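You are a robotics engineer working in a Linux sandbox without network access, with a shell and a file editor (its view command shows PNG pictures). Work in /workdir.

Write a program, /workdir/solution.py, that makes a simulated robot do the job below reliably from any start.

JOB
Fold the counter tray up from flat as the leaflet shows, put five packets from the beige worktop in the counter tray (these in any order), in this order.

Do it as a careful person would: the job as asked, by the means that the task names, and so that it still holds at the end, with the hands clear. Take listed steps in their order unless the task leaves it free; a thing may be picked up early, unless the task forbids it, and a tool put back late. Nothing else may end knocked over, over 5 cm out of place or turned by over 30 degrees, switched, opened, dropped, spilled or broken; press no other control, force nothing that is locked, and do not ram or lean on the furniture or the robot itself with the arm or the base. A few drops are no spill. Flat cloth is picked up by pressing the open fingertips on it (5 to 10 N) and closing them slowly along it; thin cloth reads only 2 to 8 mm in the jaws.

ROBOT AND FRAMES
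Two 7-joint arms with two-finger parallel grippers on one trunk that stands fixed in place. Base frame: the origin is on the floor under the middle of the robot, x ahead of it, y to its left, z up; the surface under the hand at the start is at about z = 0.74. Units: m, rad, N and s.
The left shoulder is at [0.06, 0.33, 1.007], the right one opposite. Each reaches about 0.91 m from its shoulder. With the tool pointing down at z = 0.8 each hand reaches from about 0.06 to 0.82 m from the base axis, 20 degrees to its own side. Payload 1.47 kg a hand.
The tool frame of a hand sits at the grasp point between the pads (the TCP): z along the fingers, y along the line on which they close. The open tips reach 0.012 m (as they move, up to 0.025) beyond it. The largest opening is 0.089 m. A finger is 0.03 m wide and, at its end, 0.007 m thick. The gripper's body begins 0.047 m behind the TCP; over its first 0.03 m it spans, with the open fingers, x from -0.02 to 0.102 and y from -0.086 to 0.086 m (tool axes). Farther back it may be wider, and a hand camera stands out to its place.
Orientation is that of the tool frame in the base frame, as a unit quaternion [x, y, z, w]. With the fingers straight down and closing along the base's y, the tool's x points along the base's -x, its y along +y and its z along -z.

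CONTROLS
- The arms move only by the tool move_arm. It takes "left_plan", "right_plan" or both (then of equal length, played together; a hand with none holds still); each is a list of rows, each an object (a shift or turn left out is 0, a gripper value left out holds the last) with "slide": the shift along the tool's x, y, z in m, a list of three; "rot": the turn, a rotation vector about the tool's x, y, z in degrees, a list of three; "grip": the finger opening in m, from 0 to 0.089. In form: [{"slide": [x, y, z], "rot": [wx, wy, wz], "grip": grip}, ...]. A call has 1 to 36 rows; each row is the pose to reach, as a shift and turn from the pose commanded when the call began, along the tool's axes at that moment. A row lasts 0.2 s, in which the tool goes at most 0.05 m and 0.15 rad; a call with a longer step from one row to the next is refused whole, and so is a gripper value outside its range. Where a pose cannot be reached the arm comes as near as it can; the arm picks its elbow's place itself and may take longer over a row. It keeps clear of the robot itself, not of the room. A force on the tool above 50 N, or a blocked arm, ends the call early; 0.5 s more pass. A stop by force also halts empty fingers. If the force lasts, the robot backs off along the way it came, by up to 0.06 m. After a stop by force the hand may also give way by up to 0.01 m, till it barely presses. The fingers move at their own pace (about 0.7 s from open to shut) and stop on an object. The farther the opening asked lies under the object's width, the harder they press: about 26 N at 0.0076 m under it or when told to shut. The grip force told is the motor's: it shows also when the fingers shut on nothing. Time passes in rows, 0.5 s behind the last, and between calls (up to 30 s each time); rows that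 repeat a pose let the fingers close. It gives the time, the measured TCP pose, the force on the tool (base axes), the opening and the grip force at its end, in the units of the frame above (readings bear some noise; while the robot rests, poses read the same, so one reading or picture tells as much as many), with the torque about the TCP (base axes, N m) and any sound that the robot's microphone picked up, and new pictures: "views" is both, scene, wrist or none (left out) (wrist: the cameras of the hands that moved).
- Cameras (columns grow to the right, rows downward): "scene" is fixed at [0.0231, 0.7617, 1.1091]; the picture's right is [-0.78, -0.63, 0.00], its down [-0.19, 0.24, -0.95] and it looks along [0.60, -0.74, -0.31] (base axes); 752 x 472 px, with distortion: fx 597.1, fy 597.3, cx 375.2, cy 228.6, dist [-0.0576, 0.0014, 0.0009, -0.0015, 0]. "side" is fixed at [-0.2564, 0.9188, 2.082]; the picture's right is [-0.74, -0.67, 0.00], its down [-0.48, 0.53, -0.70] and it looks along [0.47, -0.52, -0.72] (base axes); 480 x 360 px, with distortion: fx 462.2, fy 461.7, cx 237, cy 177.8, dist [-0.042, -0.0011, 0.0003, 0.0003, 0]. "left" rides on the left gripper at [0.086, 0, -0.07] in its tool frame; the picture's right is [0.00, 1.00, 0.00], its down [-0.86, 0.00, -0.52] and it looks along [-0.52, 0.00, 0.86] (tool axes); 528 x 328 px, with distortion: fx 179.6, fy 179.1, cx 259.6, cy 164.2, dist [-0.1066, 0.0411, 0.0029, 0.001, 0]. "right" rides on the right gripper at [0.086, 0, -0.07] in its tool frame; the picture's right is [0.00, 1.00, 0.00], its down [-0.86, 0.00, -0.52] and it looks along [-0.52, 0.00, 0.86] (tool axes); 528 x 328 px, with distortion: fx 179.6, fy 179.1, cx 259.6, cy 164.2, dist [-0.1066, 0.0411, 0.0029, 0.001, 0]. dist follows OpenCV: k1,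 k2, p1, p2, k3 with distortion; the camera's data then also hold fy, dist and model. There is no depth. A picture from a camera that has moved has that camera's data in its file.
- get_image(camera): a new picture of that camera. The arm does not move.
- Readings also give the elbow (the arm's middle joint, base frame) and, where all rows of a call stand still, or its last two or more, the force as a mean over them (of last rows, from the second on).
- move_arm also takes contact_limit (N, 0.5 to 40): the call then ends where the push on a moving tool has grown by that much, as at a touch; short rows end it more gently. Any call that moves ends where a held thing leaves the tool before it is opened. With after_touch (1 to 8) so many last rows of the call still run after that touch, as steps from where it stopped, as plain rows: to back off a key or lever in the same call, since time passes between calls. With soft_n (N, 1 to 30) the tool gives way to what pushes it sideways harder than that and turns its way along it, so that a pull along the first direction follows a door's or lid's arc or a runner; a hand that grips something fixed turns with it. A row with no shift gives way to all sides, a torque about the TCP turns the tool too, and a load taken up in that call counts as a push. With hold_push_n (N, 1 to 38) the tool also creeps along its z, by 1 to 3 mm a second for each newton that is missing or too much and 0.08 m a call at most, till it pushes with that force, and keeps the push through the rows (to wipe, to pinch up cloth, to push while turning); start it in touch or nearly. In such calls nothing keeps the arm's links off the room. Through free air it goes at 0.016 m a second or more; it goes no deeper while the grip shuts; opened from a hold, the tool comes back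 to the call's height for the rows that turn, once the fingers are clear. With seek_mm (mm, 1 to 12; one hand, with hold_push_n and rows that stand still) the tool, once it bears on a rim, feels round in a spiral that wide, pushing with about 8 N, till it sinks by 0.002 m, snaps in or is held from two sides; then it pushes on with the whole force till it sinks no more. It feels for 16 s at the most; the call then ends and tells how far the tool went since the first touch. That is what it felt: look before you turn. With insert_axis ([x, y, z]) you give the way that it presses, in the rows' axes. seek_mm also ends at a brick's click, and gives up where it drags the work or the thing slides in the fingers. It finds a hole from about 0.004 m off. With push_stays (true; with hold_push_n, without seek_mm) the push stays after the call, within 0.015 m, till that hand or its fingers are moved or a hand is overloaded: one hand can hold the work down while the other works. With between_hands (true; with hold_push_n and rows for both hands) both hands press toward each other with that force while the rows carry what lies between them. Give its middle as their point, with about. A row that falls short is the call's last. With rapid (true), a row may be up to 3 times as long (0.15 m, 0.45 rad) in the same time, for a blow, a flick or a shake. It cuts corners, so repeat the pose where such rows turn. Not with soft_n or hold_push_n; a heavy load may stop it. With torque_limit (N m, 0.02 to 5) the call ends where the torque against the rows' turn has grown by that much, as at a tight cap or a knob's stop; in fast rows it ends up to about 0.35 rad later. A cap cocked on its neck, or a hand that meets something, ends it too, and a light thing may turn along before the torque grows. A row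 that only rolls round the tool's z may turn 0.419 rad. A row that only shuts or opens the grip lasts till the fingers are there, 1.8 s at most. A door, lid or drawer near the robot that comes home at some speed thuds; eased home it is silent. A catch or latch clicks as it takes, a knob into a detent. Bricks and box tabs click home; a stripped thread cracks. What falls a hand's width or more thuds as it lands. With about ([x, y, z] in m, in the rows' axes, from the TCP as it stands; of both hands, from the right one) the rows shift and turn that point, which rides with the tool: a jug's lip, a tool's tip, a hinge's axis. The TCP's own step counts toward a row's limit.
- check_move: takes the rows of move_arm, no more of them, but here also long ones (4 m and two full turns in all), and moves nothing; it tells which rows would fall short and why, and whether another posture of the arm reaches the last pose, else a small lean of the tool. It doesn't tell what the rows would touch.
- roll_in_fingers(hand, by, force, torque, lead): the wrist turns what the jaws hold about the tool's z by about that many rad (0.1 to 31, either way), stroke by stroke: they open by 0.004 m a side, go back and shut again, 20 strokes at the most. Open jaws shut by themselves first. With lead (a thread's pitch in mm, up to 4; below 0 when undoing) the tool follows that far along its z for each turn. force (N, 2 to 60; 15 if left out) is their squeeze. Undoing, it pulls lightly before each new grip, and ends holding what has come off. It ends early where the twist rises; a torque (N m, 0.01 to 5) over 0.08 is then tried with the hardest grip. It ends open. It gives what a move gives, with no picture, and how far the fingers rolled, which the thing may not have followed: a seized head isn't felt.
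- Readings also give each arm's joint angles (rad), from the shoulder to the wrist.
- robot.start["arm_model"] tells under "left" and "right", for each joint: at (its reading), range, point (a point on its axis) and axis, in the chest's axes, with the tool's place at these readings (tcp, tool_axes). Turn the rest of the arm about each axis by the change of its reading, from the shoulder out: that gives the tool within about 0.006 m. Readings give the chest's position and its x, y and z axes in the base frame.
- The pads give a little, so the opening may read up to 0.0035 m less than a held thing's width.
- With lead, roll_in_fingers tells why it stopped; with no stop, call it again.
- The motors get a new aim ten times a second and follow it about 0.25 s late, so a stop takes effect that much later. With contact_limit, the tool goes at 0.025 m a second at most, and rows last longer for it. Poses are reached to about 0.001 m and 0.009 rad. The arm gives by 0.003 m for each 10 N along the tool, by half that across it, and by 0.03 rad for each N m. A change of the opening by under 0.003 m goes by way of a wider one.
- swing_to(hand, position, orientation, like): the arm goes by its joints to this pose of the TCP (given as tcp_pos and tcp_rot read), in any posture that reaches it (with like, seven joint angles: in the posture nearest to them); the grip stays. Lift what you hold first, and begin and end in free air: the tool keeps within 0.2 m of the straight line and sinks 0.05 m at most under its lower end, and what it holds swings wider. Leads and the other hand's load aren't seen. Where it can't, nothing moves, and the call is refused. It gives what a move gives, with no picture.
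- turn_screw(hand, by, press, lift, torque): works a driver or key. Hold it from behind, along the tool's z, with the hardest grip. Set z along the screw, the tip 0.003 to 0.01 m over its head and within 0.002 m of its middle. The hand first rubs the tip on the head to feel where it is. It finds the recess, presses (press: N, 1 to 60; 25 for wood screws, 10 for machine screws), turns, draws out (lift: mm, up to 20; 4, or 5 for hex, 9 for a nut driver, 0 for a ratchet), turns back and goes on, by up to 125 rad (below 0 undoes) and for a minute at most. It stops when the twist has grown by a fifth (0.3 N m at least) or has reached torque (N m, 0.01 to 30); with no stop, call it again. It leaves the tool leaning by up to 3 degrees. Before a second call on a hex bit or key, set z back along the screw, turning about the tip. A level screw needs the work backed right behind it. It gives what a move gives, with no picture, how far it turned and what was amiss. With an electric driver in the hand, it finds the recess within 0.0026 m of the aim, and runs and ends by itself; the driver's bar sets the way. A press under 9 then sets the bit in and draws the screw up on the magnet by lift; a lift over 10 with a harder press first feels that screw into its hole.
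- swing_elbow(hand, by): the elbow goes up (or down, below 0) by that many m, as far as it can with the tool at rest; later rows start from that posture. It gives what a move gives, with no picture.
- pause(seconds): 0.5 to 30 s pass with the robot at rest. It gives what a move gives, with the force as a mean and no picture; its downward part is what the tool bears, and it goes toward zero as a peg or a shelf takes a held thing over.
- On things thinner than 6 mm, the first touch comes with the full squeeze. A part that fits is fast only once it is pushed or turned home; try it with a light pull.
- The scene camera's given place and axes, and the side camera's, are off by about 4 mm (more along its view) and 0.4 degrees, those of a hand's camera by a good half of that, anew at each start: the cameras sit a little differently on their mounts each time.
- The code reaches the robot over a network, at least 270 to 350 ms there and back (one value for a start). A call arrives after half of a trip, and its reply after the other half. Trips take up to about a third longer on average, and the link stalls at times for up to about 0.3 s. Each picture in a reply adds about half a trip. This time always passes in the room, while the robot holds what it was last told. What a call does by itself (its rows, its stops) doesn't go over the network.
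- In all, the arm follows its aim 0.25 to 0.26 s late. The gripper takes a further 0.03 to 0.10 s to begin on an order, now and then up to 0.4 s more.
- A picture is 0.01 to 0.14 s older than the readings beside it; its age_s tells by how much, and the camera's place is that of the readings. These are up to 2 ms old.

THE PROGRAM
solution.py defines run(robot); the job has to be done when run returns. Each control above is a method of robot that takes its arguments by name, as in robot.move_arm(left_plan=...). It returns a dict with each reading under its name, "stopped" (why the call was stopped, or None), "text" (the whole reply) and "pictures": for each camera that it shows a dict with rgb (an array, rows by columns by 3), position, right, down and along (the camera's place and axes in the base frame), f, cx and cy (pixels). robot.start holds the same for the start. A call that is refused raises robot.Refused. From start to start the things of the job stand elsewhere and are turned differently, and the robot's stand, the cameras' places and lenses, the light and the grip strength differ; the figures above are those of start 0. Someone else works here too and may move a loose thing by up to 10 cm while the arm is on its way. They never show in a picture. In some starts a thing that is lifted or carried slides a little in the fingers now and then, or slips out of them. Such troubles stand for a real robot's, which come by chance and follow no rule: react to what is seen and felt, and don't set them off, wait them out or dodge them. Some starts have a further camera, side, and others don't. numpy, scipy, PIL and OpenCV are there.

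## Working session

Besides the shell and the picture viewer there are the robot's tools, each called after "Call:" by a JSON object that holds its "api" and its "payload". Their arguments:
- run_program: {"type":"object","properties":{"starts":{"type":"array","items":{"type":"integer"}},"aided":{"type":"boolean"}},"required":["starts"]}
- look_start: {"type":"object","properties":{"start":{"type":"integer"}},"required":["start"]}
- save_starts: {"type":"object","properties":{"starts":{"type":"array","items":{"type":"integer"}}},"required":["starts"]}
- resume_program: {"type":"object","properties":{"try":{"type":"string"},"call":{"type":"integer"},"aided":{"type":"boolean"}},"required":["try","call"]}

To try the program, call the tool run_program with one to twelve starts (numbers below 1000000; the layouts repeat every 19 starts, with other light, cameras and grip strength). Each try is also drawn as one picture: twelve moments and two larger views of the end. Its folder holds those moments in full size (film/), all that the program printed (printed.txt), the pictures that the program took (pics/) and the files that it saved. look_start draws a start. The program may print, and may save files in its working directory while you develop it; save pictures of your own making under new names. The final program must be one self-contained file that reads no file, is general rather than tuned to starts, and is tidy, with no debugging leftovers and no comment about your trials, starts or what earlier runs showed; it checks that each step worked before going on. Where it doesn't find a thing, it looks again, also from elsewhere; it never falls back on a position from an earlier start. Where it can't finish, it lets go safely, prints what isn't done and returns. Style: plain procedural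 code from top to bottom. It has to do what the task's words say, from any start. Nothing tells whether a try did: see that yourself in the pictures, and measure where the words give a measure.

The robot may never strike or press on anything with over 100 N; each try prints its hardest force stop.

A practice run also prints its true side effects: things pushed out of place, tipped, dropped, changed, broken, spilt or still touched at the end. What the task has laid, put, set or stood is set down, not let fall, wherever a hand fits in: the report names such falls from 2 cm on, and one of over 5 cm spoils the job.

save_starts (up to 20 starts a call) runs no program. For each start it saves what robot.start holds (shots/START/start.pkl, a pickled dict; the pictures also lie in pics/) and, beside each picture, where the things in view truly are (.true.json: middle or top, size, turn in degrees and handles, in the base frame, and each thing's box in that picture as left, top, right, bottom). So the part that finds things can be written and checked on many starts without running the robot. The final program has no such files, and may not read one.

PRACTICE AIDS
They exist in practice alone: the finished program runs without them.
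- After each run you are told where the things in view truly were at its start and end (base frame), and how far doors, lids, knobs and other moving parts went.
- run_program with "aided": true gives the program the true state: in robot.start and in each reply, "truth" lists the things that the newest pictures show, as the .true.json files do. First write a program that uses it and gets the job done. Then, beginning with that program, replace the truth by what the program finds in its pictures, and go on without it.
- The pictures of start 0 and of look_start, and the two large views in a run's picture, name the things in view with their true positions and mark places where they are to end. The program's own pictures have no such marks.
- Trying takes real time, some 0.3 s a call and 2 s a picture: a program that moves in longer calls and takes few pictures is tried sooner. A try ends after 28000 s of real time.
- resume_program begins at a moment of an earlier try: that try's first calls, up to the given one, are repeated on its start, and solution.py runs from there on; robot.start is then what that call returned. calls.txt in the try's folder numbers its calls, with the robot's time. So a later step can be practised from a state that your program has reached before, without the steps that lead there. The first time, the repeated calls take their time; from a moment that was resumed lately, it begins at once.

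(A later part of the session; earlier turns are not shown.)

```bash
cd /workdir; ls; wc -l src/*; cat src/1_head.py src/3_motion.py
```

```text
dev
pics
runs
shots
solution.py
src
src_bak1
src_bak2
src_bak3
src_bak4
src_bak5
src_bak6
src_bak7
src_bak8
src_bak9
start0
tmp
  128 src/1_head.py
  259 src/2_vision.py
  204 src/3_motion.py
  130 src/4_survey.py
  310 src/5_fold.py
  255 src/6_packets.py
   65 src/7_main.py
 1351 total
"""Fold the counter tray up from flat and put the five packets in it.

A place is (x, y, yaw) on the worktop. The tray's u runs along its length to the robot's left,
its v across it, away from the robot. A pose is (position, rotation matrix, finger opening).
"""
import contextlib
import re

import cv2
import numpy as np
from scipy import ndimage
from scipy.spatial.transform import Rotation

HANDS = ("left", "right")
SIDE = {"left": 1, "right": -1}
OTHER = {"left": "right", "right": "left"}
UP = np.array([0.0, 0.0, 1.0])
CORNERS = (1, 1), (1, -1), (-1, -1), (-1, 1)

# The arms: the left shoulder, the wrist's distance behind the TCP and its reach (m), each joint's give
# (rad for each N m), the stiffness along the tool (N/m) and the TCP's height over the worktop on its travels (m).
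SHOULDER, WRIST, REACH = np.array([0.06, 0.33, 1.007]), 0.247, 0.705
JOINT_GIVE = np.array([0.75, 1.75, 1.3, 0.75, 4.4, 4.4, 7.0]) / 1000
STIFFNESS, PAD_GIVE = 7000, 0.00013
CRUISE, GRIP_STEP = 0.125, 0.0032

# The tray's blank (m), measured from its middle and from crease to crease.
CARD = 0.003
HALF_LENGTH, HALF_WIDTH = 0.153, 0.0765
WALL, EAR_HINGE, EAR = 0.0525, 0.150, 0.070
FLAP = "outer", "top", "inner"
OUTER, TOP, INNER = 0.0532, 0.007, 0.0496
FLAP_EDGE = HALF_LENGTH + OUTER + TOP + INNER
PACKET_COUNT = 5
PACKET_LENGTH, PACKET_WIDTH, PACKET_HEIGHT = 0.076, 0.044, 0.040
PACKET_BOX = ((PACKET_LENGTH / 2, PACKET_WIDTH / 2),)

state = {}


class Failed(Exception):
    """A step did not work, even when it was tried again."""


# ---------------------------------------------------------------- geometry

def unit(v):
    return np.asarray(v, float) / np.linalg.norm(v)


def turn(axis, degrees):
    return Rotation.from_rotvec(unit(axis) * np.radians(degrees)).as_matrix()


def heading_2d(degrees):
    return np.array([np.cos(np.radians(degrees)), np.sin(np.radians(degrees))])


def axes(place):
    """The middle of a place on the worktop, and its u and v."""
    c, s = np.cos(place[2]), np.sin(place[2])
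    return np.array([place[0], place[1], state["table"]]), np.array([-s, c, 0.0]), np.array([c, s, 0.0])


def in_base(places, points):
    """Points given as (u, v, height) at a place, or at each of many places, in the base frame."""
    x, y, yaw = np.moveaxis(np.asarray(places)[..., None], -2, 0)
    u, v, height = np.asarray(points, float).T
    c, s = np.cos(yaw), np.sin(yaw)
    return np.stack(np.broadcast_arrays(x - s * u + c * v, y + c * u + s * v, state["table"] + height), axis=-1)


def clearance(place, points, boxes):
    """How far points lie outside boxes that are given as half sizes (u, v) round a place; below 0 inside."""
    c, u, v = axes(place)
    along, across = np.abs((points - c) @ u), np.abs((points - c) @ v)
    return np.min([np.maximum(along - a, across - b) for a, b in boxes], axis=0)


def place_grid(middle, reach, step):
    lines = [m + np.arange(-round(r / s), round(r / s) + 1) * s for m, r, s in zip(middle, reach, step)]
    return np.stack(np.meshgrid(*lines, indexing="ij"), axis=-1).reshape(-1, 3)


def flap_line(outer, top, inner):
    """The creases and the edge of an end flap as (u, height), with its creases at these angles."""
    steps = [[HALF_LENGTH, CARD / 2], OUTER * heading_2d(outer), TOP * heading_2d(outer + top),
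             INNER * heading_2d(outer + top + inner)]
    return np.cumsum(steps, axis=0)


def wall_points(side, angle, points):
    """Points (u, up the wall, off its inner face) of the long wall on that side of v, as (u, v, height)."""
    c, s = heading_2d(angle)
    u, up, off = np.asarray(points, float).T
    return np.column_stack([u, side * (HALF_WIDTH + up * c - off * s), CARD / 2 + up * s + off * c])


def ear_points(side, end, wall, angle, points):
    """Points (from the ear's crease, up the wall) of an ear, as (u, v, height)."""
    c, s = heading_2d(angle)
    return wall_points(side, wall, [(end * (EAR_HINGE + r * c), up, r * s) for r, up in points])


def tray_panels(folds):
    """The tray's panels as lists of corners (u, v, height)."""
    panels = [np.array([(a * HALF_LENGTH, b * HALF_WIDTH, CARD / 2) for a, b in CORNERS])]
    ear = [(0, 0.003), (EAR - 0.005, 0.004), (EAR, 0.010), (EAR, 0.032), (0.046, 0.0475), (0, 0.0495)]
    for side in (1, -1):
        wall = folds["wall", side]
        panels.append(wall_points(side, wall, [(EAR_HINGE, 0, 0), (EAR_HINGE, WALL, 0), (-EAR_HINGE, WALL, 0), (-EAR_HINGE, 0, 0)]))
        panels += [ear_points(side, end, wall, folds["ear", side, end], ear) for end in (1, -1)]
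    for end in (1, -1):
        line = flap_line(*[folds[crease, end] for crease in FLAP])
        for i, (near, far) in enumerate(((HALF_WIDTH, HALF_WIDTH), (0.072, 0.072), (0.072, 0.070))):
            corners = ((i, near), (i + 1, far), (i + 1, -far), (i, -near))
            panels.append(np.array([(end * line[k, 0], v, line[k, 1]) for k, v in corners]))
    return panels


def packet_hull():
    """Points (u, v, height) on a packet that lies along u: a round body with a flat seal at each end."""
    ring = [heading_2d(a) for a in range(0, 360, 30)]
    ring = [np.sign(d) * np.abs(d) ** 0.75 for d in ring]
    body = [(end * 0.021, d[0] * PACKET_WIDTH / 2, (1 + d[1]) * PACKET_HEIGHT / 2) for end in (1, -1) for d in ring]
    seals = [(end * PACKET_LENGTH / 2, side * PACKET_WIDTH / 2, PACKET_HEIGHT / 2) for end in (1, -1) for side in (1, -1)]
    return np.array(body + seals)


# ---------------------------------------------------------------- moving

def measured(hand):
    reply = state["reply"]
    rotation = Rotation.from_quat(reply[hand + "_tcp_rot"]).as_matrix()
    return np.array(reply[hand + "_tcp_pos"]), rotation, reply[hand + "_finger_gap"]


def force_on(hand):
    return np.array(state["reply"][hand + "_contact_force"])


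def tip_length(opening):
    """How far the fingertips reach beyond the TCP."""
    return np.sqrt(0.0549 ** 2 - (opening / 2 - 0.0093) ** 2) - 0.0297


def pointing_down(camera):
    """The tool with its fingers straight down and its camera on that side."""
    x = unit([camera[0], camera[1], 0])
    return np.column_stack([x, np.cross(-UP, x), -UP])


def leaning(way, degrees):
    """The turn that tips the wrist that way."""
    return turn(np.cross(UP, way), degrees)


def tips_at(point, rotation, opening=0.0):
    """The pose with that point midway between the fingertips."""
    return point - rotation[:, 2] * tip_length(opening), rotation, opening


def pad_at(point, rotation, opening, way):
    """The pose in which the pad of the finger that is farther that way ends at the point."""
    return tips_at(point - rotation[:, 1] * np.sign(rotation[:, 1] @ way) * opening / 2, rotation, opening)


def raised(pose, height):
    return pose[0] + UP * height, pose[1], pose[2]


def opened(pose, opening):
    return pose[0], pose[1], opening


def stretch(hand, pose):
    """How far the wrist is from the shoulder."""
    return np.linalg.norm(pose[0] - WRIST * pose[1][:, 2] - SHOULDER * (1, SIDE[hand], 1), axis=-1)


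def within_reach(hand, pose):
    """The pose, drawn toward the shoulder as far as the arm needs."""
    home = unit((SHOULDER * (1, SIDE[hand], 1) - pose[0]) * (1, 1, 0))
    return pose[0] + home * 1.1 * max(stretch(hand, pose) - REACH + 0.02, 0), pose[1], pose[2]


def jacobian(hand):
    model = state["robot"].start["arm_model"][hand]
    rotation, shift, points, joint_axes = np.eye(3), np.zeros(3), [], []
    for point, axis, at, now in zip(model["point"], model["axis"], model["at"], state["reply"][hand + "_joint angles"]):
        points.append(rotation @ point + shift)
        joint_axes.append(unit(rotation @ axis))
        joint = Rotation.from_rotvec(joint_axes[-1] * (now - at)).as_matrix()
        rotation, shift = joint @ rotation, joint @ (shift - points[-1]) + points[-1]
    return np.vstack([np.cross(joint_axes, rotation @ model["tcp"] + shift - points).T, np.transpose(joint_axes)])


def braced(hand, pose, force, at=None, torque=np.zeros(3)):
    """The pose to ask for so that the yielding arm stands at pose while the force acts on it at that point."""
    J = jacobian(hand)
    torque = torque if at is None else np.cross(at - pose[0], force)
    give = J @ (JOINT_GIVE * (J.T @ np.r_[force, torque]))
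    return pose[0] - give[:3], Rotation.from_rotvec(-give[3:]).as_matrix() @ pose[1], pose[2]


def angle_between(a, b):
    return Rotation.from_matrix(a[1].T @ b[1]).magnitude()


def between(a, b, share):
    rotation = Rotation.from_rotvec(Rotation.from_matrix(a[1].T @ b[1]).as_rotvec() * share).as_matrix()
    return a[0] + share * (b[0] - a[0]), a[1] @ rotation, a[2] + share * (b[2] - a[2])


def short_rows(goals, step):
    """The way from the hands' aims through the goals, cut into rows that the arms accept."""
    rows = []
    for a, b in zip([state["aim"]] + goals, goals):
        count = max(max(np.linalg.norm(b[hand][0] - a[hand][0]) / step, angle_between(a[hand], b[hand]) / 0.14) for hand in b)
        count = max(int(np.ceil(count - 1e-6)), 1)
        rows += [{hand: between(a[hand], b[hand], (i + 1) / count) for hand in b} for i in range(count)]
    return rows


def plan_for(hand, rows):
    """The rows as move_arm takes them. The opening goes in steps that the fingers take without a detour."""
    position, rotation, opening = state["aim"][hand]
    plan, final = [], rows[-1][hand][2]
    for goal in (row[hand] for row in rows):
        plan.append({"slide": (rotation.T @ (goal[0] - position)).tolist(),
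                     "rot": Rotation.from_matrix(rotation.T @ goal[1]).as_rotvec(degrees=True).tolist()})
        grip = final if abs(final - goal[2]) < GRIP_STEP else goal[2]
        if abs(grip - opening) > (GRIP_STEP if len(plan) < len(rows) else 1e-6):
            plan[-1]["grip"] = opening = float(np.clip(grip, 0, 0.089))
    return plan


def take_reply(reply):
    state["reply"] = reply
    state["clicks"] += str(reply.get("heard")).count("click")


def move(ways, step=0.04, **options):
    """Take each hand through its list of poses, both in step. False if a touch or the loss of a load broke in."""
    count = max(len(way) for way in ways.values())
    rows = [{hand: way[min(i, len(way) - 1)] for hand, way in ways.items()} for i in range(count)]
    kept, short = True, False
    while rows:
        rows = short_rows(rows, step)
        done = min(len(rows), 36)
        plans = {hand + "_plan": plan_for(hand, rows[:done]) for hand in ways}
        try:
            take_reply(state["robot"].move_arm(views="none", **plans, **options))
        except state["robot"].Refused as refusal:
            raise Failed(f"a move was refused ({refusal})")
        stopped, hindered = state["reply"]["stopped"], "out of reach" in state["reply"]["text"]
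        if stopped:
            done = int((re.findall(r"row (\d+)", stopped) + [done])[0])
        misses = []
        for hand in ways:
            asked = rows[done - 1][hand]
            felt = braced(hand, measured(hand), force_on(hand), torque=state["reply"][hand + "_torque"])
            misses.append(max(np.linalg.norm(felt[0] - asked[0]), angle_between(felt, asked) / 10))
            load = max(np.linalg.norm(force_on(hand)) - 2.5, 0)
            astray = misses[-1] > 0.003 + 0.0004 * load and (hindered or not load)
            state["aim"][hand] = opened(felt, asked[2]) if stopped or astray or "hold_push_n" in options else asked
        if stopped and "as much as was asked" in stopped:
            return False
        if stopped and "left the tool" not in stopped:
            raise Failed(stopped)
        again, short = short, done == len(rows) and max(misses) > 0.01 and hindered
        if short and again:
            raise Failed("a pose was out of reach")
        kept = kept and not stopped
        rows = rows[done:] or (rows[-1:] if stopped or short else [])
    return kept


def wait(seconds):
    for _ in range(int(np.ceil(seconds / 30))):
        take_reply(state["robot"].pause(seconds=min(seconds, 30)))


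def heading_of(hand, rotation):
    """Where the camera stands: 0 is away from the robot, 90 toward the other hand. The wrist turns from -140 to 220."""
    return (140 - SIDE[hand] * np.degrees(np.arctan2(rotation[1, 0], rotation[0, 0]))) % 360 - 140


def wound_heading(hand):
    """The hand's heading now, with the whole turns that its last joint tells of."""
    heading = heading_of(hand, measured(hand)[1])
    return heading - 360 * round((heading + np.degrees(state["reply"][hand + "_joint angles"][6])) / 360)


def travel(goals, height=CRUISE):
    """Take the hands up, over everything on the worktop and down to their goals."""
    ways = {}
    for hand, goal in goals.items():
        now = opened(measured(hand), state["aim"][hand][2])
        a, b = (raised(pose, max(state["table"] + height - pose[0][2], 0)) for pose in (now, goal))
        if np.linalg.norm((goal[0] - now[0])[:2]) < 0.02 and angle_between(now, goal) < 0.2:
            a = b = now
        spin = SIDE[hand] * (wound_heading(hand) - heading_of(hand, goal[1]))
        rest = Rotation.from_matrix(goal[1] @ (turn(UP, spin) @ now[1]).T).as_rotvec()
        shares = np.linspace(0, 1, 4) if a is not now or abs(spin) > 90 else []
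        ways[hand] = [now] * 2 * int(np.linalg.norm(force_on(hand)) > 4)
        ways[hand] += [(a[0] + t * (b[0] - a[0]), Rotation.from_rotvec(rest * t).as_matrix() @ turn(UP, spin * t) @ now[1],
                        now[2] + t * (goal[2] - now[2])) for t in shares] + [goal]
    kept = move(ways)
    if any(np.linalg.norm(state["aim"][hand][0] - goal[0]) > 1e-6 for hand, goal in goals.items()):
        kept = move({hand: [goal] for hand, goal in goals.items()}) and kept
    return kept


def lower(goals):
    """Take the hands down slowly to goals where they should meet nothing."""
    if not move({hand: [goal] for hand, goal in goals.items()}, 0.01, contact_limit=6):
        raise Failed("something was in the hand's way")


def feel_down(poses):
    """Lower the hands to poses in which they should just touch. Gives how much higher each one does."""
    heights, found = dict.fromkeys(poses, 0.003), {}
    while len(found) < len(poses):
        move({hand: [raised(pose, found.get(hand, heights[hand]))] for hand, pose in poses.items()}, 0.01)
        for hand in set(poses) - set(found):
            if force_on(hand)[2] > 2.5:
                found[hand] = heights[hand] + force_on(hand)[2] / STIFFNESS
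            elif heights[hand] < -0.008:
                raise Failed("the fingers felt nothing under them")
            heights[hand] -= 0.0015
    return found
```

```bash
cd /workdir; cat src/5_fold.py
```

```text
# ---------------------------------------------------------------- folding

PAD_OPENING, NARROW, HOLD = 0.056, 0.03, 13
# The angles of an end flap's creases when it is pried up, sprung open after the roll, and locked.
PRIED, SPRUNG, LOCKED = (0.0, 0.0, 12.0), (55.0, 55.0, 55.0), (90.0, 90.0, 90.0)
# A pry, stage by stage: the panel's angle, the hand's added lean (degrees) and the squeeze (N).
WALL_PRY = ((0, -2, 22), (4, -5, 27), (8, -9, 31), (14, -14, 34), (22, -20, 37), (28, -20, 37), (35, -16, 33), (42, -10, 27), (48, -4, 22))
END_PRY = ((0, 0, 14), (5, -2, 16), (10, -4, 17), (15, -4, 17), (25, -4, 15), (35, -4, 13), (45, -4, 11))
# The bend of a long wall: its angle, the pad's overlap (m), the lean, the opening and the push on the pad (out, up).
BEND = np.array([(15, 0.011, 0, PAD_OPENING, 26, 4), (30, 0.012, -5, PAD_OPENING, 22, 4), (45, 0.014, -10, PAD_OPENING, 16, 5),
                 (65, 0.016, -10, PAD_OPENING, 12, 5), (100, 0.014, -10, NARROW, 11, 6), (130, 0.011, 14, NARROW, 10, 8),
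                 (148, 0.011, 14, NARROW, 7, 11)])
# The roll of an end flap: the outer wall's angle, the inner wall's angle to it and the hand's lean (degrees).
ROLL = ((0, 14, 12), (2, 24, 20), (10, 28, 22), (20, 30, 25), (30, 33, 25), (40, 36, 25), (50, 39, 25),
        (60, 43, 25), (70, 48, 25), (80, 54, 25), (88, 60, 26), (90, 70, 27))
# The tuck after it: the inner pad's gap to the end wall and its height, the outer pad's gap (m) and the lean (degrees).
TUCK = ((0.033, 0.071, 0.006, 25), (0.034, 0.06, 0.003, 20), (0.034, 0.048, 0.003, 10), (0.034, 0.041, 0.003, 0),
        (0.0305, 0.033, 0.003, 0), (0.024, 0.0255, 0.002, 0))
# Two ways on from there to pinch the end wall shut: along the flap's arc, and at its foot.
HIGH_PINCH = (0.018, 0.0215), (0.012, 0.0185), (0.006, 0.0165), (0, 0.015)
LOW_PINCH = (0.024, 0.0215, 0.002), (0.024, 0.0075, 0.002), (0.018, 0.0055), (0.012, 0.0055), (0.006, 0.0055), (0, 0.0055)
# The way to the tuck for a rolled flap that has sprung open: the outer pad's place (u, height), the lean and the opening.
GATHER = ((0.235, 0.035, 25, 0.089), (0.19, 0.043, 32, 0.089), (0.156, 0.047, 38, 0.089), (0.156, 0.047, 38, 0.058))


def pad_pose(hand, out, camera, at, lean, push=(0, 0), side=0, opening=PAD_OPENING, finger=1):
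    """The pose with the outer finger's pad (or the inner one's: finger -1) ending at (out, up) from the tray's middle.

    The wrist leans outward by lean and toward the camera by side; the card pushes on the pad with (out, up) newtons.
    """
    point = axes(state["tray"])[0] + out * at[0] + UP * at[1]
    rotation = leaning(out, lean) @ leaning(camera, side) @ pointing_down(camera)
    return braced(hand, pad_at(point, rotation, opening, out * finger), out * push[0] + UP * push[1], point)


def on_panel(edge, angle, lean, overlap, push=0):
    """Where a pad ends that bears on a panel with its edge at (out, up), and the force on it."""
    along = heading_2d(max(angle, 90 - lean))
    normal = np.array([along[1], -along[0]])
    at = edge - along * overlap + normal * CARD / 2
    return (at[0], max(at[1], 0.001 + 0.007 * np.sin(np.radians(lean)))), lean, normal * push


def hold_tray(hand):
    """Press the floor down with the shut fingertips, at the hand's own end."""
    c, u, _ = axes(state["tray"])
    point = c + u * SIDE[hand] * 0.1 + UP * CARD
    pose = tips_at(point, pointing_down(u * SIDE[hand]))
    travel({hand: raised(pose, 0.075)})
    confirm_tray([OTHER[hand]])
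    lower({hand: raised(pose, 0.008)})
    move({hand: [raised(pose, 0.002), pose, braced(hand, pose, UP * HOLD * 0.6, point)]}, 0.005)
    for _ in range(4):
        if abs(HOLD - force_on(hand)[2]) > 1.5:
            move({hand: [braced(hand, state["aim"][hand], UP * (HOLD - force_on(hand)[2]), point)]})
    if force_on(hand)[2] < HOLD / 2:
        raise Failed("the holding hand did not reach the tray's floor")
    confirm_tray([OTHER[hand]])


def flap_angles(hand):
    """The angles of the hand's end flap. Small ones are hard to see from above, so a low flap counts as flat."""
    angles = [state["folds"][crease, SIDE[hand]] for crease in FLAP]
    return angles if flap_line(*angles)[:, 1].max() > 0.035 else [0, 0, 0]


def believe_flap(end, angles):
    state["folds"].update({(crease, end): angle for crease, angle in zip(FLAP, angles)})


def is_rolled(hand):
    return sum(flap_angles(hand)[1:]) > 60


def at_walls(hand):
    """The way out over the hand's long wall, the side for its camera, how far out the card ends, its lean and opening."""
    _, u, v = axes(state["tray"])
    side = 1 if hand == state["back"] else -1
    cos, sin = heading_2d(min(state["folds"]["wall", side], 90))
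    fingers = (18, NARROW) if state["folds"]["wall", side] > 70 else (4.5, PAD_OPENING)
    return v * side, u * SIDE[hand], HALF_WIDTH + (WALL + 0.001) * cos * (fingers[1] > NARROW) + CARD / 2 * sin, *fingers


def at_ends(hand):
    """The same for the hand's end."""
    _, u, v = axes(state["tray"])
    edge = flap_line(*flap_angles(hand))[:, 0].max()
    sprung = is_rolled(hand) and not is_locked(SIDE[hand])
    return u * SIDE[hand], v, edge + (CARD if is_rolled(hand) else -0.0005), 4.5, 0.085 if sprung else PAD_OPENING


def flank(at, sides):
    """Set a pad down on the worktop just outside each of two opposite edges of the card, each hand leaning sideways as given.

    Gives a function for a hand's pose with its pad that far out and up from the edge, under that push and leaning more.
    """
    heights = {hand: 0.015 * np.sin(np.radians(max(-side, 0))) for hand, side in sides.items()}

    def pose(hand, out=0, up=0, push=(0, 0), more=0, wider=0):
        way, camera, edge, lean, opening = at(hand)
        return pad_pose(hand, way, camera, (edge + out - push[0] * PAD_GIVE, up + heights[hand]), lean + more, push, sides[hand], opening + wider)

    travel({hand: pose(hand, 0.008, 0.09) for hand in HANDS})
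    confirm_tray(HANDS)
    lower({hand: pose(hand, 0.008, 0.007) for hand in HANDS})
    for hand, height in feel_down({hand: pose(hand, 0.008) for hand in HANDS}).items():
        heights[hand] += height
    return pose


def pry(hand, at, side, stages):
    """Squeeze the card between two pads and raise one, so that the flat panel there bends up."""
    def play(part, step, wider=0):
        move({hand: [pose(hand, *(WALL * heading_2d(angle) - (WALL, 0)), (squeeze, 0.1 * angle if angle else 4), lean, wider) for angle, lean, squeeze in part],
              OTHER[hand]: [pose(OTHER[hand], 0, -sink, (squeeze, 10)) for _, _, squeeze in part]}, step)

    pose = flank(at, {hand: side, OTHER[hand]: 0})
    move({either: [pose(either, 0.008, 0, (0, 3)), pose(either, 0, 0, (2, 3))] for either in HANDS}, 0.004)
    for sink in (0, 0.0015, 0.003):
        play(stages[:1], 0.004)
        if force_on(OTHER[hand])[2] > 7:
            break
    play(stages[1:] + stages[-1:] * 3, 0.04, 0.004)
    angle, lean, _ = stages[-1]
    play([(0.75 * angle, 0.6 * lean, 6), (0.5 * angle, 0.3 * lean, 0)], 0.04, 0.008)
    move({either: [pose(either, 0.005, 0.014, wider=0.012), pose(either, 0.009, 0.07, wider=0.024)] for either in HANDS})


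def bend_wall(hand, side):
    """One pad stops the card at its opposite edge. The other bends a long wall well past upright, as card springs back."""
    def sweep(angles, efforts, step, gap=0.0):
        ways = {hand: [], OTHER[hand]: []}
        for angle, effort in zip(angles, efforts):
            overlap, lean, opening, *push = (np.interp(angle, BEND[:, 0], column) for column in BEND.T[1:])
            at = on_panel((HALF_WIDTH + gap, CARD / 2) + WALL * heading_2d(angle), angle, lean, overlap)[0]
            ways[hand].append(pad_pose(hand, *at_walls(hand)[:2], at, lean, effort * np.array(push), 6, opening))
            ways[OTHER[hand]].append(pose(OTHER[hand], push=(0, 5) + min(effort, 1) * push[0] * np.array([1, 0.3])))
        move(ways, step)

    start, top = state["folds"]["wall", side], BEND[-1, 0]
    pose = flank(at_walls, dict.fromkeys(HANDS, 6))
    sweep([start], [0], 0.008, 0.008)
    angles = np.linspace(start, top, 14)
    sweep(angles, np.minimum((angles - start) / 25, 1), 0.007)
    for effort in np.linspace(1.2, 2.4, 7):
        if np.linalg.norm(force_on(hand)) < 18:
            sweep([top], [effort], 0.04)
    wait(30)
    sweep(np.linspace(top, 78, 7)[1:], (0.4, 0.2, 0, 0, 0, 0), 0.04)
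    move({hand: [raised(state["aim"][hand], 0.06)] * 2,
          OTHER[hand]: [pose(OTHER[hand], 0.005, 0.014, wider=0.012), pose(OTHER[hand], 0.009, 0.07, wider=0.024)]})
    state["folds"].update({("wall", side): 90.0, ("ear", side, 1): -15.0, ("ear", side, -1): -15.0})
    locate_tray([("ear", side, 1), ("ear", side, -1)])


def fold_walls():
    """Pry each long wall off the worktop and bend it up. The far one is bent again if it has given way."""
    for side in (1, -1, 1):
        hand = state["back"] if side == 1 else OTHER[state["back"]]
        for _ in range(4):
            if state["folds"]["wall", side] < 25:
                pry(hand, at_walls, 6, WALL_PRY)
                locate_tray([("wall", side)])
        for _ in range(2):
            if 20 < state["folds"]["wall", side] < 83:
                bend_wall(hand, side)
        if state["folds"]["wall", side] < 78:
            raise Failed("a long wall did not stay up")


def fold_ears(hand):
    """One hand holds the floor down. The other's shut fingers sweep both ears of its end in, past square."""
    hold_tray(OTHER[hand])
    c, u, v = axes(state["tray"])
    ears, start, top = [("ear", side, SIDE[hand]) for side in (1, -1)], -42, 152
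    for side in (1, -1):
        end, out = u * SIDE[hand], v * side
        crease = c + end * EAR_HINGE + out * (HALF_WIDTH + 0.03 * heading_2d(state["folds"]["wall", side])[0])

        def on_ear(angle, push=0.0, gap=0.0):
            cos, sin = heading_2d(angle)
            normal = end * sin + out * cos
            point = crease + (end * cos - out * sin) * 0.04 + UP * 0.018
            point = point + normal * (0.015 * abs(sin) + 0.009 * abs(cos) + CARD / 2 + gap)
            return braced(hand, tips_at(point, pointing_down(end)), normal * push, point)

        travel({hand: raised(on_ear(start, gap=0.012), 0.06)})
        lower({hand: on_ear(start, gap=0.012)})
        move({hand: [on_ear(angle, 2) for angle in np.linspace(start, top, 14)]})
        wait(5)
        move({hand: [on_ear(angle) for angle in np.linspace(top, 72, 6)] + [raised(on_ear(72), 0.085)]})
        state["folds"]["ear", side, SIDE[hand]] = 86.0
    locate_tray(ears)
    if min(state["folds"][ear] for ear in ears) < 45:
        raise Failed("an ear did not stay in")


def end_pose(hand, at, lean=0, push=(0, 0), **fingers):
    return pad_pose(hand, *at_ends(hand)[:2], at, lean, push, **fingers)


def roll_end(hand):
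    """Raise the hand's end flap and roll it over the ears. The inner finger takes it over from the outer one."""
    def on_flap(outer, inner, lean, **fingers):
        outer, inner = max(outer, flap_angles(hand)[0]), max(inner, sum(flap_angles(hand)[1:]))
        edge = flap_line(outer, inner / 2, inner / 2)[3] - (farther * (1 - outer / 90), 0)
        return end_pose(hand, *on_panel(edge, outer + inner, lean, np.interp(outer, (2, 20), (0.017, 0.012)), 5), **fingers)

    outside, height = at_ends(hand)[2] + 0.009, max(flap_line(*flap_angles(hand))[3, 1] - 0.017, 0.002)
    travel({hand: end_pose(hand, (outside, height + 0.06), 8)})
    lower({hand: end_pose(hand, (outside, height + 0.004), 8)})
    move({hand: [end_pose(hand, (outside, height), 8)]}, 0.004)
    for farther in np.linspace(0, 0.006, 5):
        move({hand: [on_flap(*ROLL[0])]}, 0.004)
        if force_on(hand) @ at_ends(hand)[0] > 3:
            break
    move({hand: [on_flap(*stage) for stage in ROLL[1:]]}, 0.006)
    if force_on(hand) @ unit(at_ends(hand)[0] + UP) < 1:
        raise Failed("the pad lost the end flap")
    move({hand: [on_flap(*ROLL[-1], opening=opening) for opening in np.linspace(0.05, 0, 10)]})
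    move({hand: [on_flap(*ROLL[-1][:2], 15, opening=opening, finger=-1) for opening in np.linspace(0.004, 0.058, 10)]})


def astride(hand, gap, height, spare=0.0, lean=0):
    """The pose with a finger on each side of the end wall: the inner one that gap from it, the outer one that spare."""
    opening = (gap + 0.01 + spare) / np.cos(np.radians(lean))
    return end_pose(hand, (HALF_LENGTH - 0.0085 - gap, height), lean, opening=opening, finger=-1)


def pinch_end(hand, stages, patience):
    """Shut the fingers on the end wall along these stages. False if its tabs jam on the floor."""
    poses = [astride(hand, *stage) for stage in stages]
    move({hand: poses + [opened(poses[-1], 0)] * 2}, 0.004)
    for _ in range(patience):
        if measured(hand)[2] > 4 * CARD:
            wait(2)
    if measured(hand)[2] < 2 * CARD:
        raise Failed("the end flap was not between the fingers")
    return measured(hand)[2] < 4 * CARD


def lock_end(hand):
    """Tuck the flap in, pinch the end wall shut and draw its inner half down till the tabs click into the slots."""
    clicks, high = state["clicks"], astride(hand, *HIGH_PINCH[-1])
    move({hand: [astride(hand, *stage) for stage in TUCK]}, 0.004)
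    move({OTHER[hand]: [raised(opened(measured(OTHER[hand]), 0), height) for height in (0.005, 0.08)]})
    jammed = not pinch_end(hand, HIGH_PINCH, 1)
    if jammed and not pinch_end(hand, LOW_PINCH, 5):
        raise Failed("the end wall did not close between the fingers")
    for attempt in range(3):
        if jammed or attempt:
            move({hand: [opened(measured(hand), 0.018)] * 2 + [opened(high, 0.018)]}, 0.005)
        move({hand: [opened(high, 0.004)] * 2 + [braced(hand, opened(raised(high, -0.008), 0.004), UP * 15)] * 4}, 0.002)
        move({hand: [opened(raised(high, -0.005), 0.004)]})
        if state["clicks"] > clicks:
            break
    move({hand: [opened(state["aim"][hand], 0.03)] * 2 + [raised(opened(state["aim"][hand], 0.03), 0.08)]})


def press_end(hand):
    """Press on the top of the end wall with the shut fingertips, so that its tabs go home."""
    c, u, v = axes(state["tray"])
    top = tips_at(c + u * SIDE[hand] * (HALF_LENGTH - 0.006) + UP * 0.056, pointing_down(v))
    travel({hand: raised(top, 0.03)})
    move({hand: [raised(top, 0.03)] * 3 + [raised(top, 0.008)]})
    with contextlib.suppress(Failed):
        move({hand: [top, braced(hand, top, UP * 20)]}, 0.003)
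        move({hand: [state["aim"][hand]] * 12}, hold_push_n=26)
    move({hand: [top, raised(top, 0.03)]}, 0.01)


def gather_end(hand):
    """Push a flap that has sprung open upright with the outer finger, and bring the inner one over it."""
    poses = [end_pose(hand, (out, up), lean, opening=opening) for out, up, lean, opening in GATHER]
    travel({hand: raised(poses[0], 0.08)})
    lower({hand: poses[0]})
    move({hand: poses[1:]}, 0.006)


def fold_end(hand):
    """One hand holds the floor down. The other rolls its end over and locks it: each of the two tabs has to click."""
    end, clicks = SIDE[hand], state["clicks"]
    if not any(flap_angles(hand)):
        pry(hand, at_ends, 0, END_PRY)
        believe_flap(end, PRIED)
        locate_tray()
    if not is_locked(end):
        hold_tray(OTHER[hand])
        try:
            if is_rolled(hand):
                gather_end(hand)
            else:
                roll_end(hand)
            lock_end(hand)
            press_end(hand)
        except Failed:
            move({hand: [opened(measured(hand), 0.089)] * 2})
            raise
        finally:
            state["tabs"][end] += state["clicks"] - clicks
            believe_flap(end, LOCKED if is_locked(end) else SPRUNG)
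    if not is_locked(end):
        raise Failed("the tabs did not click")
    state["folds"].update({("ear", side, end): 90.0 for side in (1, -1)})
    pressed, u, _ = axes(state["tray"])
    locate_tray()
    if abs((axes(state["tray"])[0] - pressed) @ u) > 0.004:
        press_end(hand)
        locate_tray()
```

```bash
cd /workdir; cat src/4_survey.py src/7_main.py; cat dev/mk.sh dev/full.py dev/t.py; ls dev
```

```text
# ---------------------------------------------------------------- finding the things

MAP_STEP = 0.005
WORKTOP = (0.58, 0), (0.34, 0.68)
STANDS = (0, 0.23, 0.2), (0.08, 0.34, 0.2), (0.06, 0.2, 0.28)
# Boxes round the tray's middle as half sizes (u, v): what the flat blank covers, and what the folding hands need.
BLANK = (FLAP_EDGE + 0.004, HALF_WIDTH), (EAR_HINGE + EAR, HALF_WIDTH + WALL)
FLANKS = ((0.305, 0.02),)
WORKSPACE = (0.325, 0.028), (0.275, 0.085), (0.24, 0.155), (0.05, 0.2)


def look(hands=HANDS):
    return [make_view(hand, state["robot"].get_image(camera=hand)["pictures"][hand]) for hand in hands]


def look_around(ahead, apart, height):
    """Pictures of the worktop to all sides, from two points that are that far ahead of the tray and to its sides."""
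    x, y = np.clip(state["tray"][0] - 0.03, 0.42, 0.52) + ahead, np.clip(state["tray"][1], -0.1, 0.1)
    views = []
    for camera in (150, 75, 0, -90):
        travel({hand: (np.array([x, y + side * apart, state["table"] + height]), pointing_down(heading_2d(-side * camera)), PAD_OPENING)
                for hand, side in SIDE.items()})
        views += look()
    return views


def map_worktop(views):
    """Note how far each spot of the worktop is from its edge, and from what stands at its back."""
    grid = worktop_grid(MAP_STEP)
    bare = np.max([sample(view["ground"], project(view, grid)) for view in views], axis=0) > 0.5
    labels = ndimage.label(ndimage.binary_opening(bare, iterations=2))[0]
    covered = clearance(state["tray"], grid, BLANK) < 0.01
    bare = np.isin(labels, labels[ndimage.binary_dilation(covered, iterations=2)]) & (labels > 0)
    top = np.zeros(bare.shape, np.uint8)
    cv2.fillConvexPoly(top, cv2.convexHull(np.argwhere(bare)[:, ::-1].astype(np.int32)), 1)
    for packet in state["packets"]:
        covered |= clearance(packet, grid, PACKET_BOX) < 0.025
    free = ndimage.binary_fill_holes(ndimage.binary_closing(bare | covered)) & (top > 0)
    state["to_edge"] = ndimage.distance_transform_edt(top) * MAP_STEP
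    state["to_back"] = ndimage.distance_transform_edt(free | (grid[..., 0] < state["tray"][0] + 0.05)) * MAP_STEP


def room(name, points):
    cells = (points[..., :2] - worktop_grid(MAP_STEP)[0, 0, :2]) / MAP_STEP
    return ndimage.map_coordinates(state[name], np.moveaxis(cells, -1, 0), order=1)


def survey():
    """Find the flat tray, the errors of the cameras' mounts, the packets and the free worktop."""
    first = [make_view(hand, state["robot"].start["pictures"][hand]) for hand in HANDS]
    state["tray"] = search_tray(first, (0.58, 0, 0), (0.2, 0.3, 1.5))
    for i, stand in enumerate(STANDS):
        views = look_around(*stand)
        state["tray"] = search_tray(views, state["tray"], (0.14 + 0.08 * i, 0.14 + 0.08 * i, 0.5 + 0.5 * i))
        state["packets"] = find_packets(views, *WORKTOP, PACKET_COUNT)
        found = fit_tray(views, state["tray"], mounts=True)
        if found:
            state["tray"] = found[0]
            state["packets"] = find_packets(views, *WORKTOP, PACKET_COUNT)
            if len(state["packets"]) == PACKET_COUNT or stand == STANDS[-1]:
                return map_worktop(views)
    raise Failed("the flat tray was not found")


def lookout(hand, height=0.17, along=0.17, across=0.0):
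    """A pose over the hand's end of the tray from which its camera sees all of it."""
    c, u, v = axes(state["tray"])
    point = c + (u * along + v * across) * SIDE[hand] + UP * height
    return within_reach(hand, (point, pointing_down(u * SIDE[hand]), PAD_OPENING))


def look_inside():
    """Find the packets in the tray from right above it."""
    c, u, v = axes(state["tray"])
    travel({hand: within_reach(hand, (c + u * side * 0.125 - v * 0.04 + UP * 0.14, pointing_down(v), PAD_OPENING))
            for hand, side in SIDE.items()})
    state["inside"] = find_inside(look())


def locate_tray(free=()):
    """Find the tray anew, with the angles of its raised walls and of the creases named in free."""
    free = sorted({*free, *[("wall", side) for side in (1, -1) if state["folds"]["wall", side] > 5]}, reverse=True)
    believed = state["folds"]
    for i, height in enumerate((0.17, 0.22, 0.27)):
        travel({hand: lookout(hand, height, across=np.copysign(0.06, state["tray"][2]) * (-1) ** i) for hand in HANDS})
        views = look()
        state["folds"] = dict(believed)
        place = search_tray(views, state["tray"], (0.14 + 0.04 * i, 0.14 + 0.04 * i, 0.6 + 0.4 * i))
        for _ in range(2):
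            place, *_ = fit_outline(views, lambda x: tray_parts(x, state["folds"]), place, (0.02, 0.02, 0.1), packet_parts(state["packets"]))
            scan_folds(views, place, free)
        found = fit_tray(views, place, free)
        if found:
            state["tray"] = found[0]
            state["folds"].update(found[1])
            return
    state["folds"] = believed
    raise Failed("the tray was not found")


def confirm_tray(hands):
    """Look once more just before a touch, and follow a small shift of the tray."""
    found = fit_tray(look(hands), state["tray"])
    if not found or np.abs((found[0] - state["tray"]) * (1, 1, 0.15)).max() > 0.015:
        raise Failed("the tray was not where it had been seen")
    state["tray"] = found[0]


def is_locked(end):
    return state["tabs"][end] >= 2


def take_stock():
    """Find the tray, the angles of its creases and every packet anew."""
    free = [("wall", 1), ("wall", -1)]
    for end in (1, -1):
        ears = [("ear", 1, end), ("ear", -1, end)]
        if not is_locked(end):
            free += ears + [(crease, end) for crease in FLAP if max(state["folds"][ear] for ear in ears) > 45]
    locate_tray(free)
    if is_locked(1) and is_locked(-1):
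        look_inside()
    missing = PACKET_COUNT - len(state["inside"])
    state["packets"] = []
    for stand in STANDS:
        if len(state["packets"]) < missing:
            found = find_packets(look_around(*stand), *WORKTOP, missing)
            state["packets"] += [a for a in found if all(np.linalg.norm((a - b)[:2]) > 0.03 for b in state["packets"])]
    del state["packets"][missing:]


# ---------------------------------------------------------------- the job

def begin(robot):
    folds = {("wall", side): 0.0 for side in (1, -1)}
    folds.update({("ear", side, end): 0.0 for side in (1, -1) for end in (1, -1)})
    folds.update({(crease, end): 0.0 for crease in FLAP for end in (1, -1)})
    state.update(robot=robot, reply=robot.start, table=0.74, mount={hand: np.zeros(6) for hand in HANDS},
                 beige={}, folds=folds, packets=[], inside=[], taken={}, clicks=0, tabs={1: 0, -1: 0})
    state["aim"] = {hand: measured(hand) for hand in HANDS}


def let_go():
    """Ease every push, put a held packet back where it lay, and lift both hands clear."""
    for hand in HANDS:
        with contextlib.suppress(Failed):
            position, rotation, opening = measured(hand)
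            if np.linalg.norm(force_on(hand)) > 4:
                move({hand: [(position + unit(force_on(hand)) * 0.004, rotation, state["aim"][hand][2])]})
            if holding(hand):
                set_down(hand, state["taken"][hand], CARRY)
            elif opening > CARD and state["reply"][hand + "_gripper_force"] > 3:
                move({hand: [opened(state["aim"][hand], opening + 0.015)] * 2})
    state["taken"] = {}
    for hand in HANDS:
        with contextlib.suppress(Failed):
            move({hand: [raised(state["aim"][hand], max(state["table"] + CRUISE - measured(hand)[0][2], 0))]}, 0.02)


def persist(step, arguments, tries):
    """Do a step. Where it fails, let go, look at everything anew, clear the way and try again."""
    for attempt in range(tries):
        try:
            if attempt and step is not survey:
                take_stock()
            if attempt and step not in (survey, make_room, fill_tray):
                make_room()
            return step(*arguments)
        except Failed:
            let_go()
            if attempt == tries - 1:
                raise


def run(robot):
    begin(robot)
    steps = (("find the tray", survey, (), 1),
             ("make room", make_room, (), 6),
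             ("fold the long walls up", fold_walls, (), 6),
             ("bring the ends within reach", make_room, (), 6),
             ("fold the left ears in", fold_ears, ("left",), 6),
             ("fold the right ears in", fold_ears, ("right",), 6),
             ("roll the left end over and lock it", fold_end, ("left",), 6),
             ("roll the right end over and lock it", fold_end, ("right",), 6),
             ("put five packets in the tray", fill_tray, (), 12))
    for i, (_, step, arguments, tries) in enumerate(steps):
        try:
            persist(step, arguments, tries)
        except Failed as failure:
            print(f"Stopped: {failure}. Not done: {'; '.join(left[0] for left in steps[i:])}.")
            return
    with contextlib.suppress(Failed):
        travel({hand: lookout(hand, 0.25, 0.26) for hand in HANDS})
    print("The tray is folded and locked, and five packets lie in it.")
# mk.sh test.py [checkpoint.pkl]
cd /workdir; cat src/*.py dev/hooks.py $1 > solution.py
if [ -n "$2" ]; then python3 -c "
import base64,sys; print('SAVED = %r' % base64.b64encode(open('$2','rb').read()))" >> solution.py; fi
python3 -c "import ast; ast.parse(open('solution.py').read())"
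D['dump'] = False
def run(robot):
    begin(robot)
    hand = [h for h in HANDS if measured(h)[2] > 0.03][0]; sync(hand)
    high = astride(hand, *HIGH_PINCH[-1])
    move({hand: [astride(hand, *stage) for stage in TUCK]}, 0.004)
    move({OTHER[hand]: [raised(opened(measured(OTHER[hand]), 0), height) for height in (0.005, 0.08)]})
    pinch_end(hand, HIGH_PINCH, 1); show(hand, 'pinched')
    G = 0.004
    move({hand: [opened(high, G)] * 2})
    for d in (0.008, 0.011, 0.014, 0.017, 0.020, 0.023, 0.026):
        move({hand: [opened(raised(high, -d), G)] * 3}, 0.002); show(hand, 'down %.0f' % (d * 1000))
        if force_on(hand)[2] > 37 or state['clicks'] > 1: break
c.sh
clear.py
e0.py
e1.py
e10.py
e11.py
e12.py
e13.py
e14.py
e15.py
e16.py
e17.py
e18.py
e2.py
e3.py
e4.py
e5.py
e6.py
e7.py
e8.py
e9.py
fitk.py
full.py
hooks.py
inside.py
kin.py
l2.sh
last.sh
lg.sh
lib.py
locks.py
mk.sh
pries.py
short.sh
showfit.py
t.py
t1.py
t2.py
t3.py
t4.py
t5.py
t6.py
t7.py
tile.py
topview.py
```

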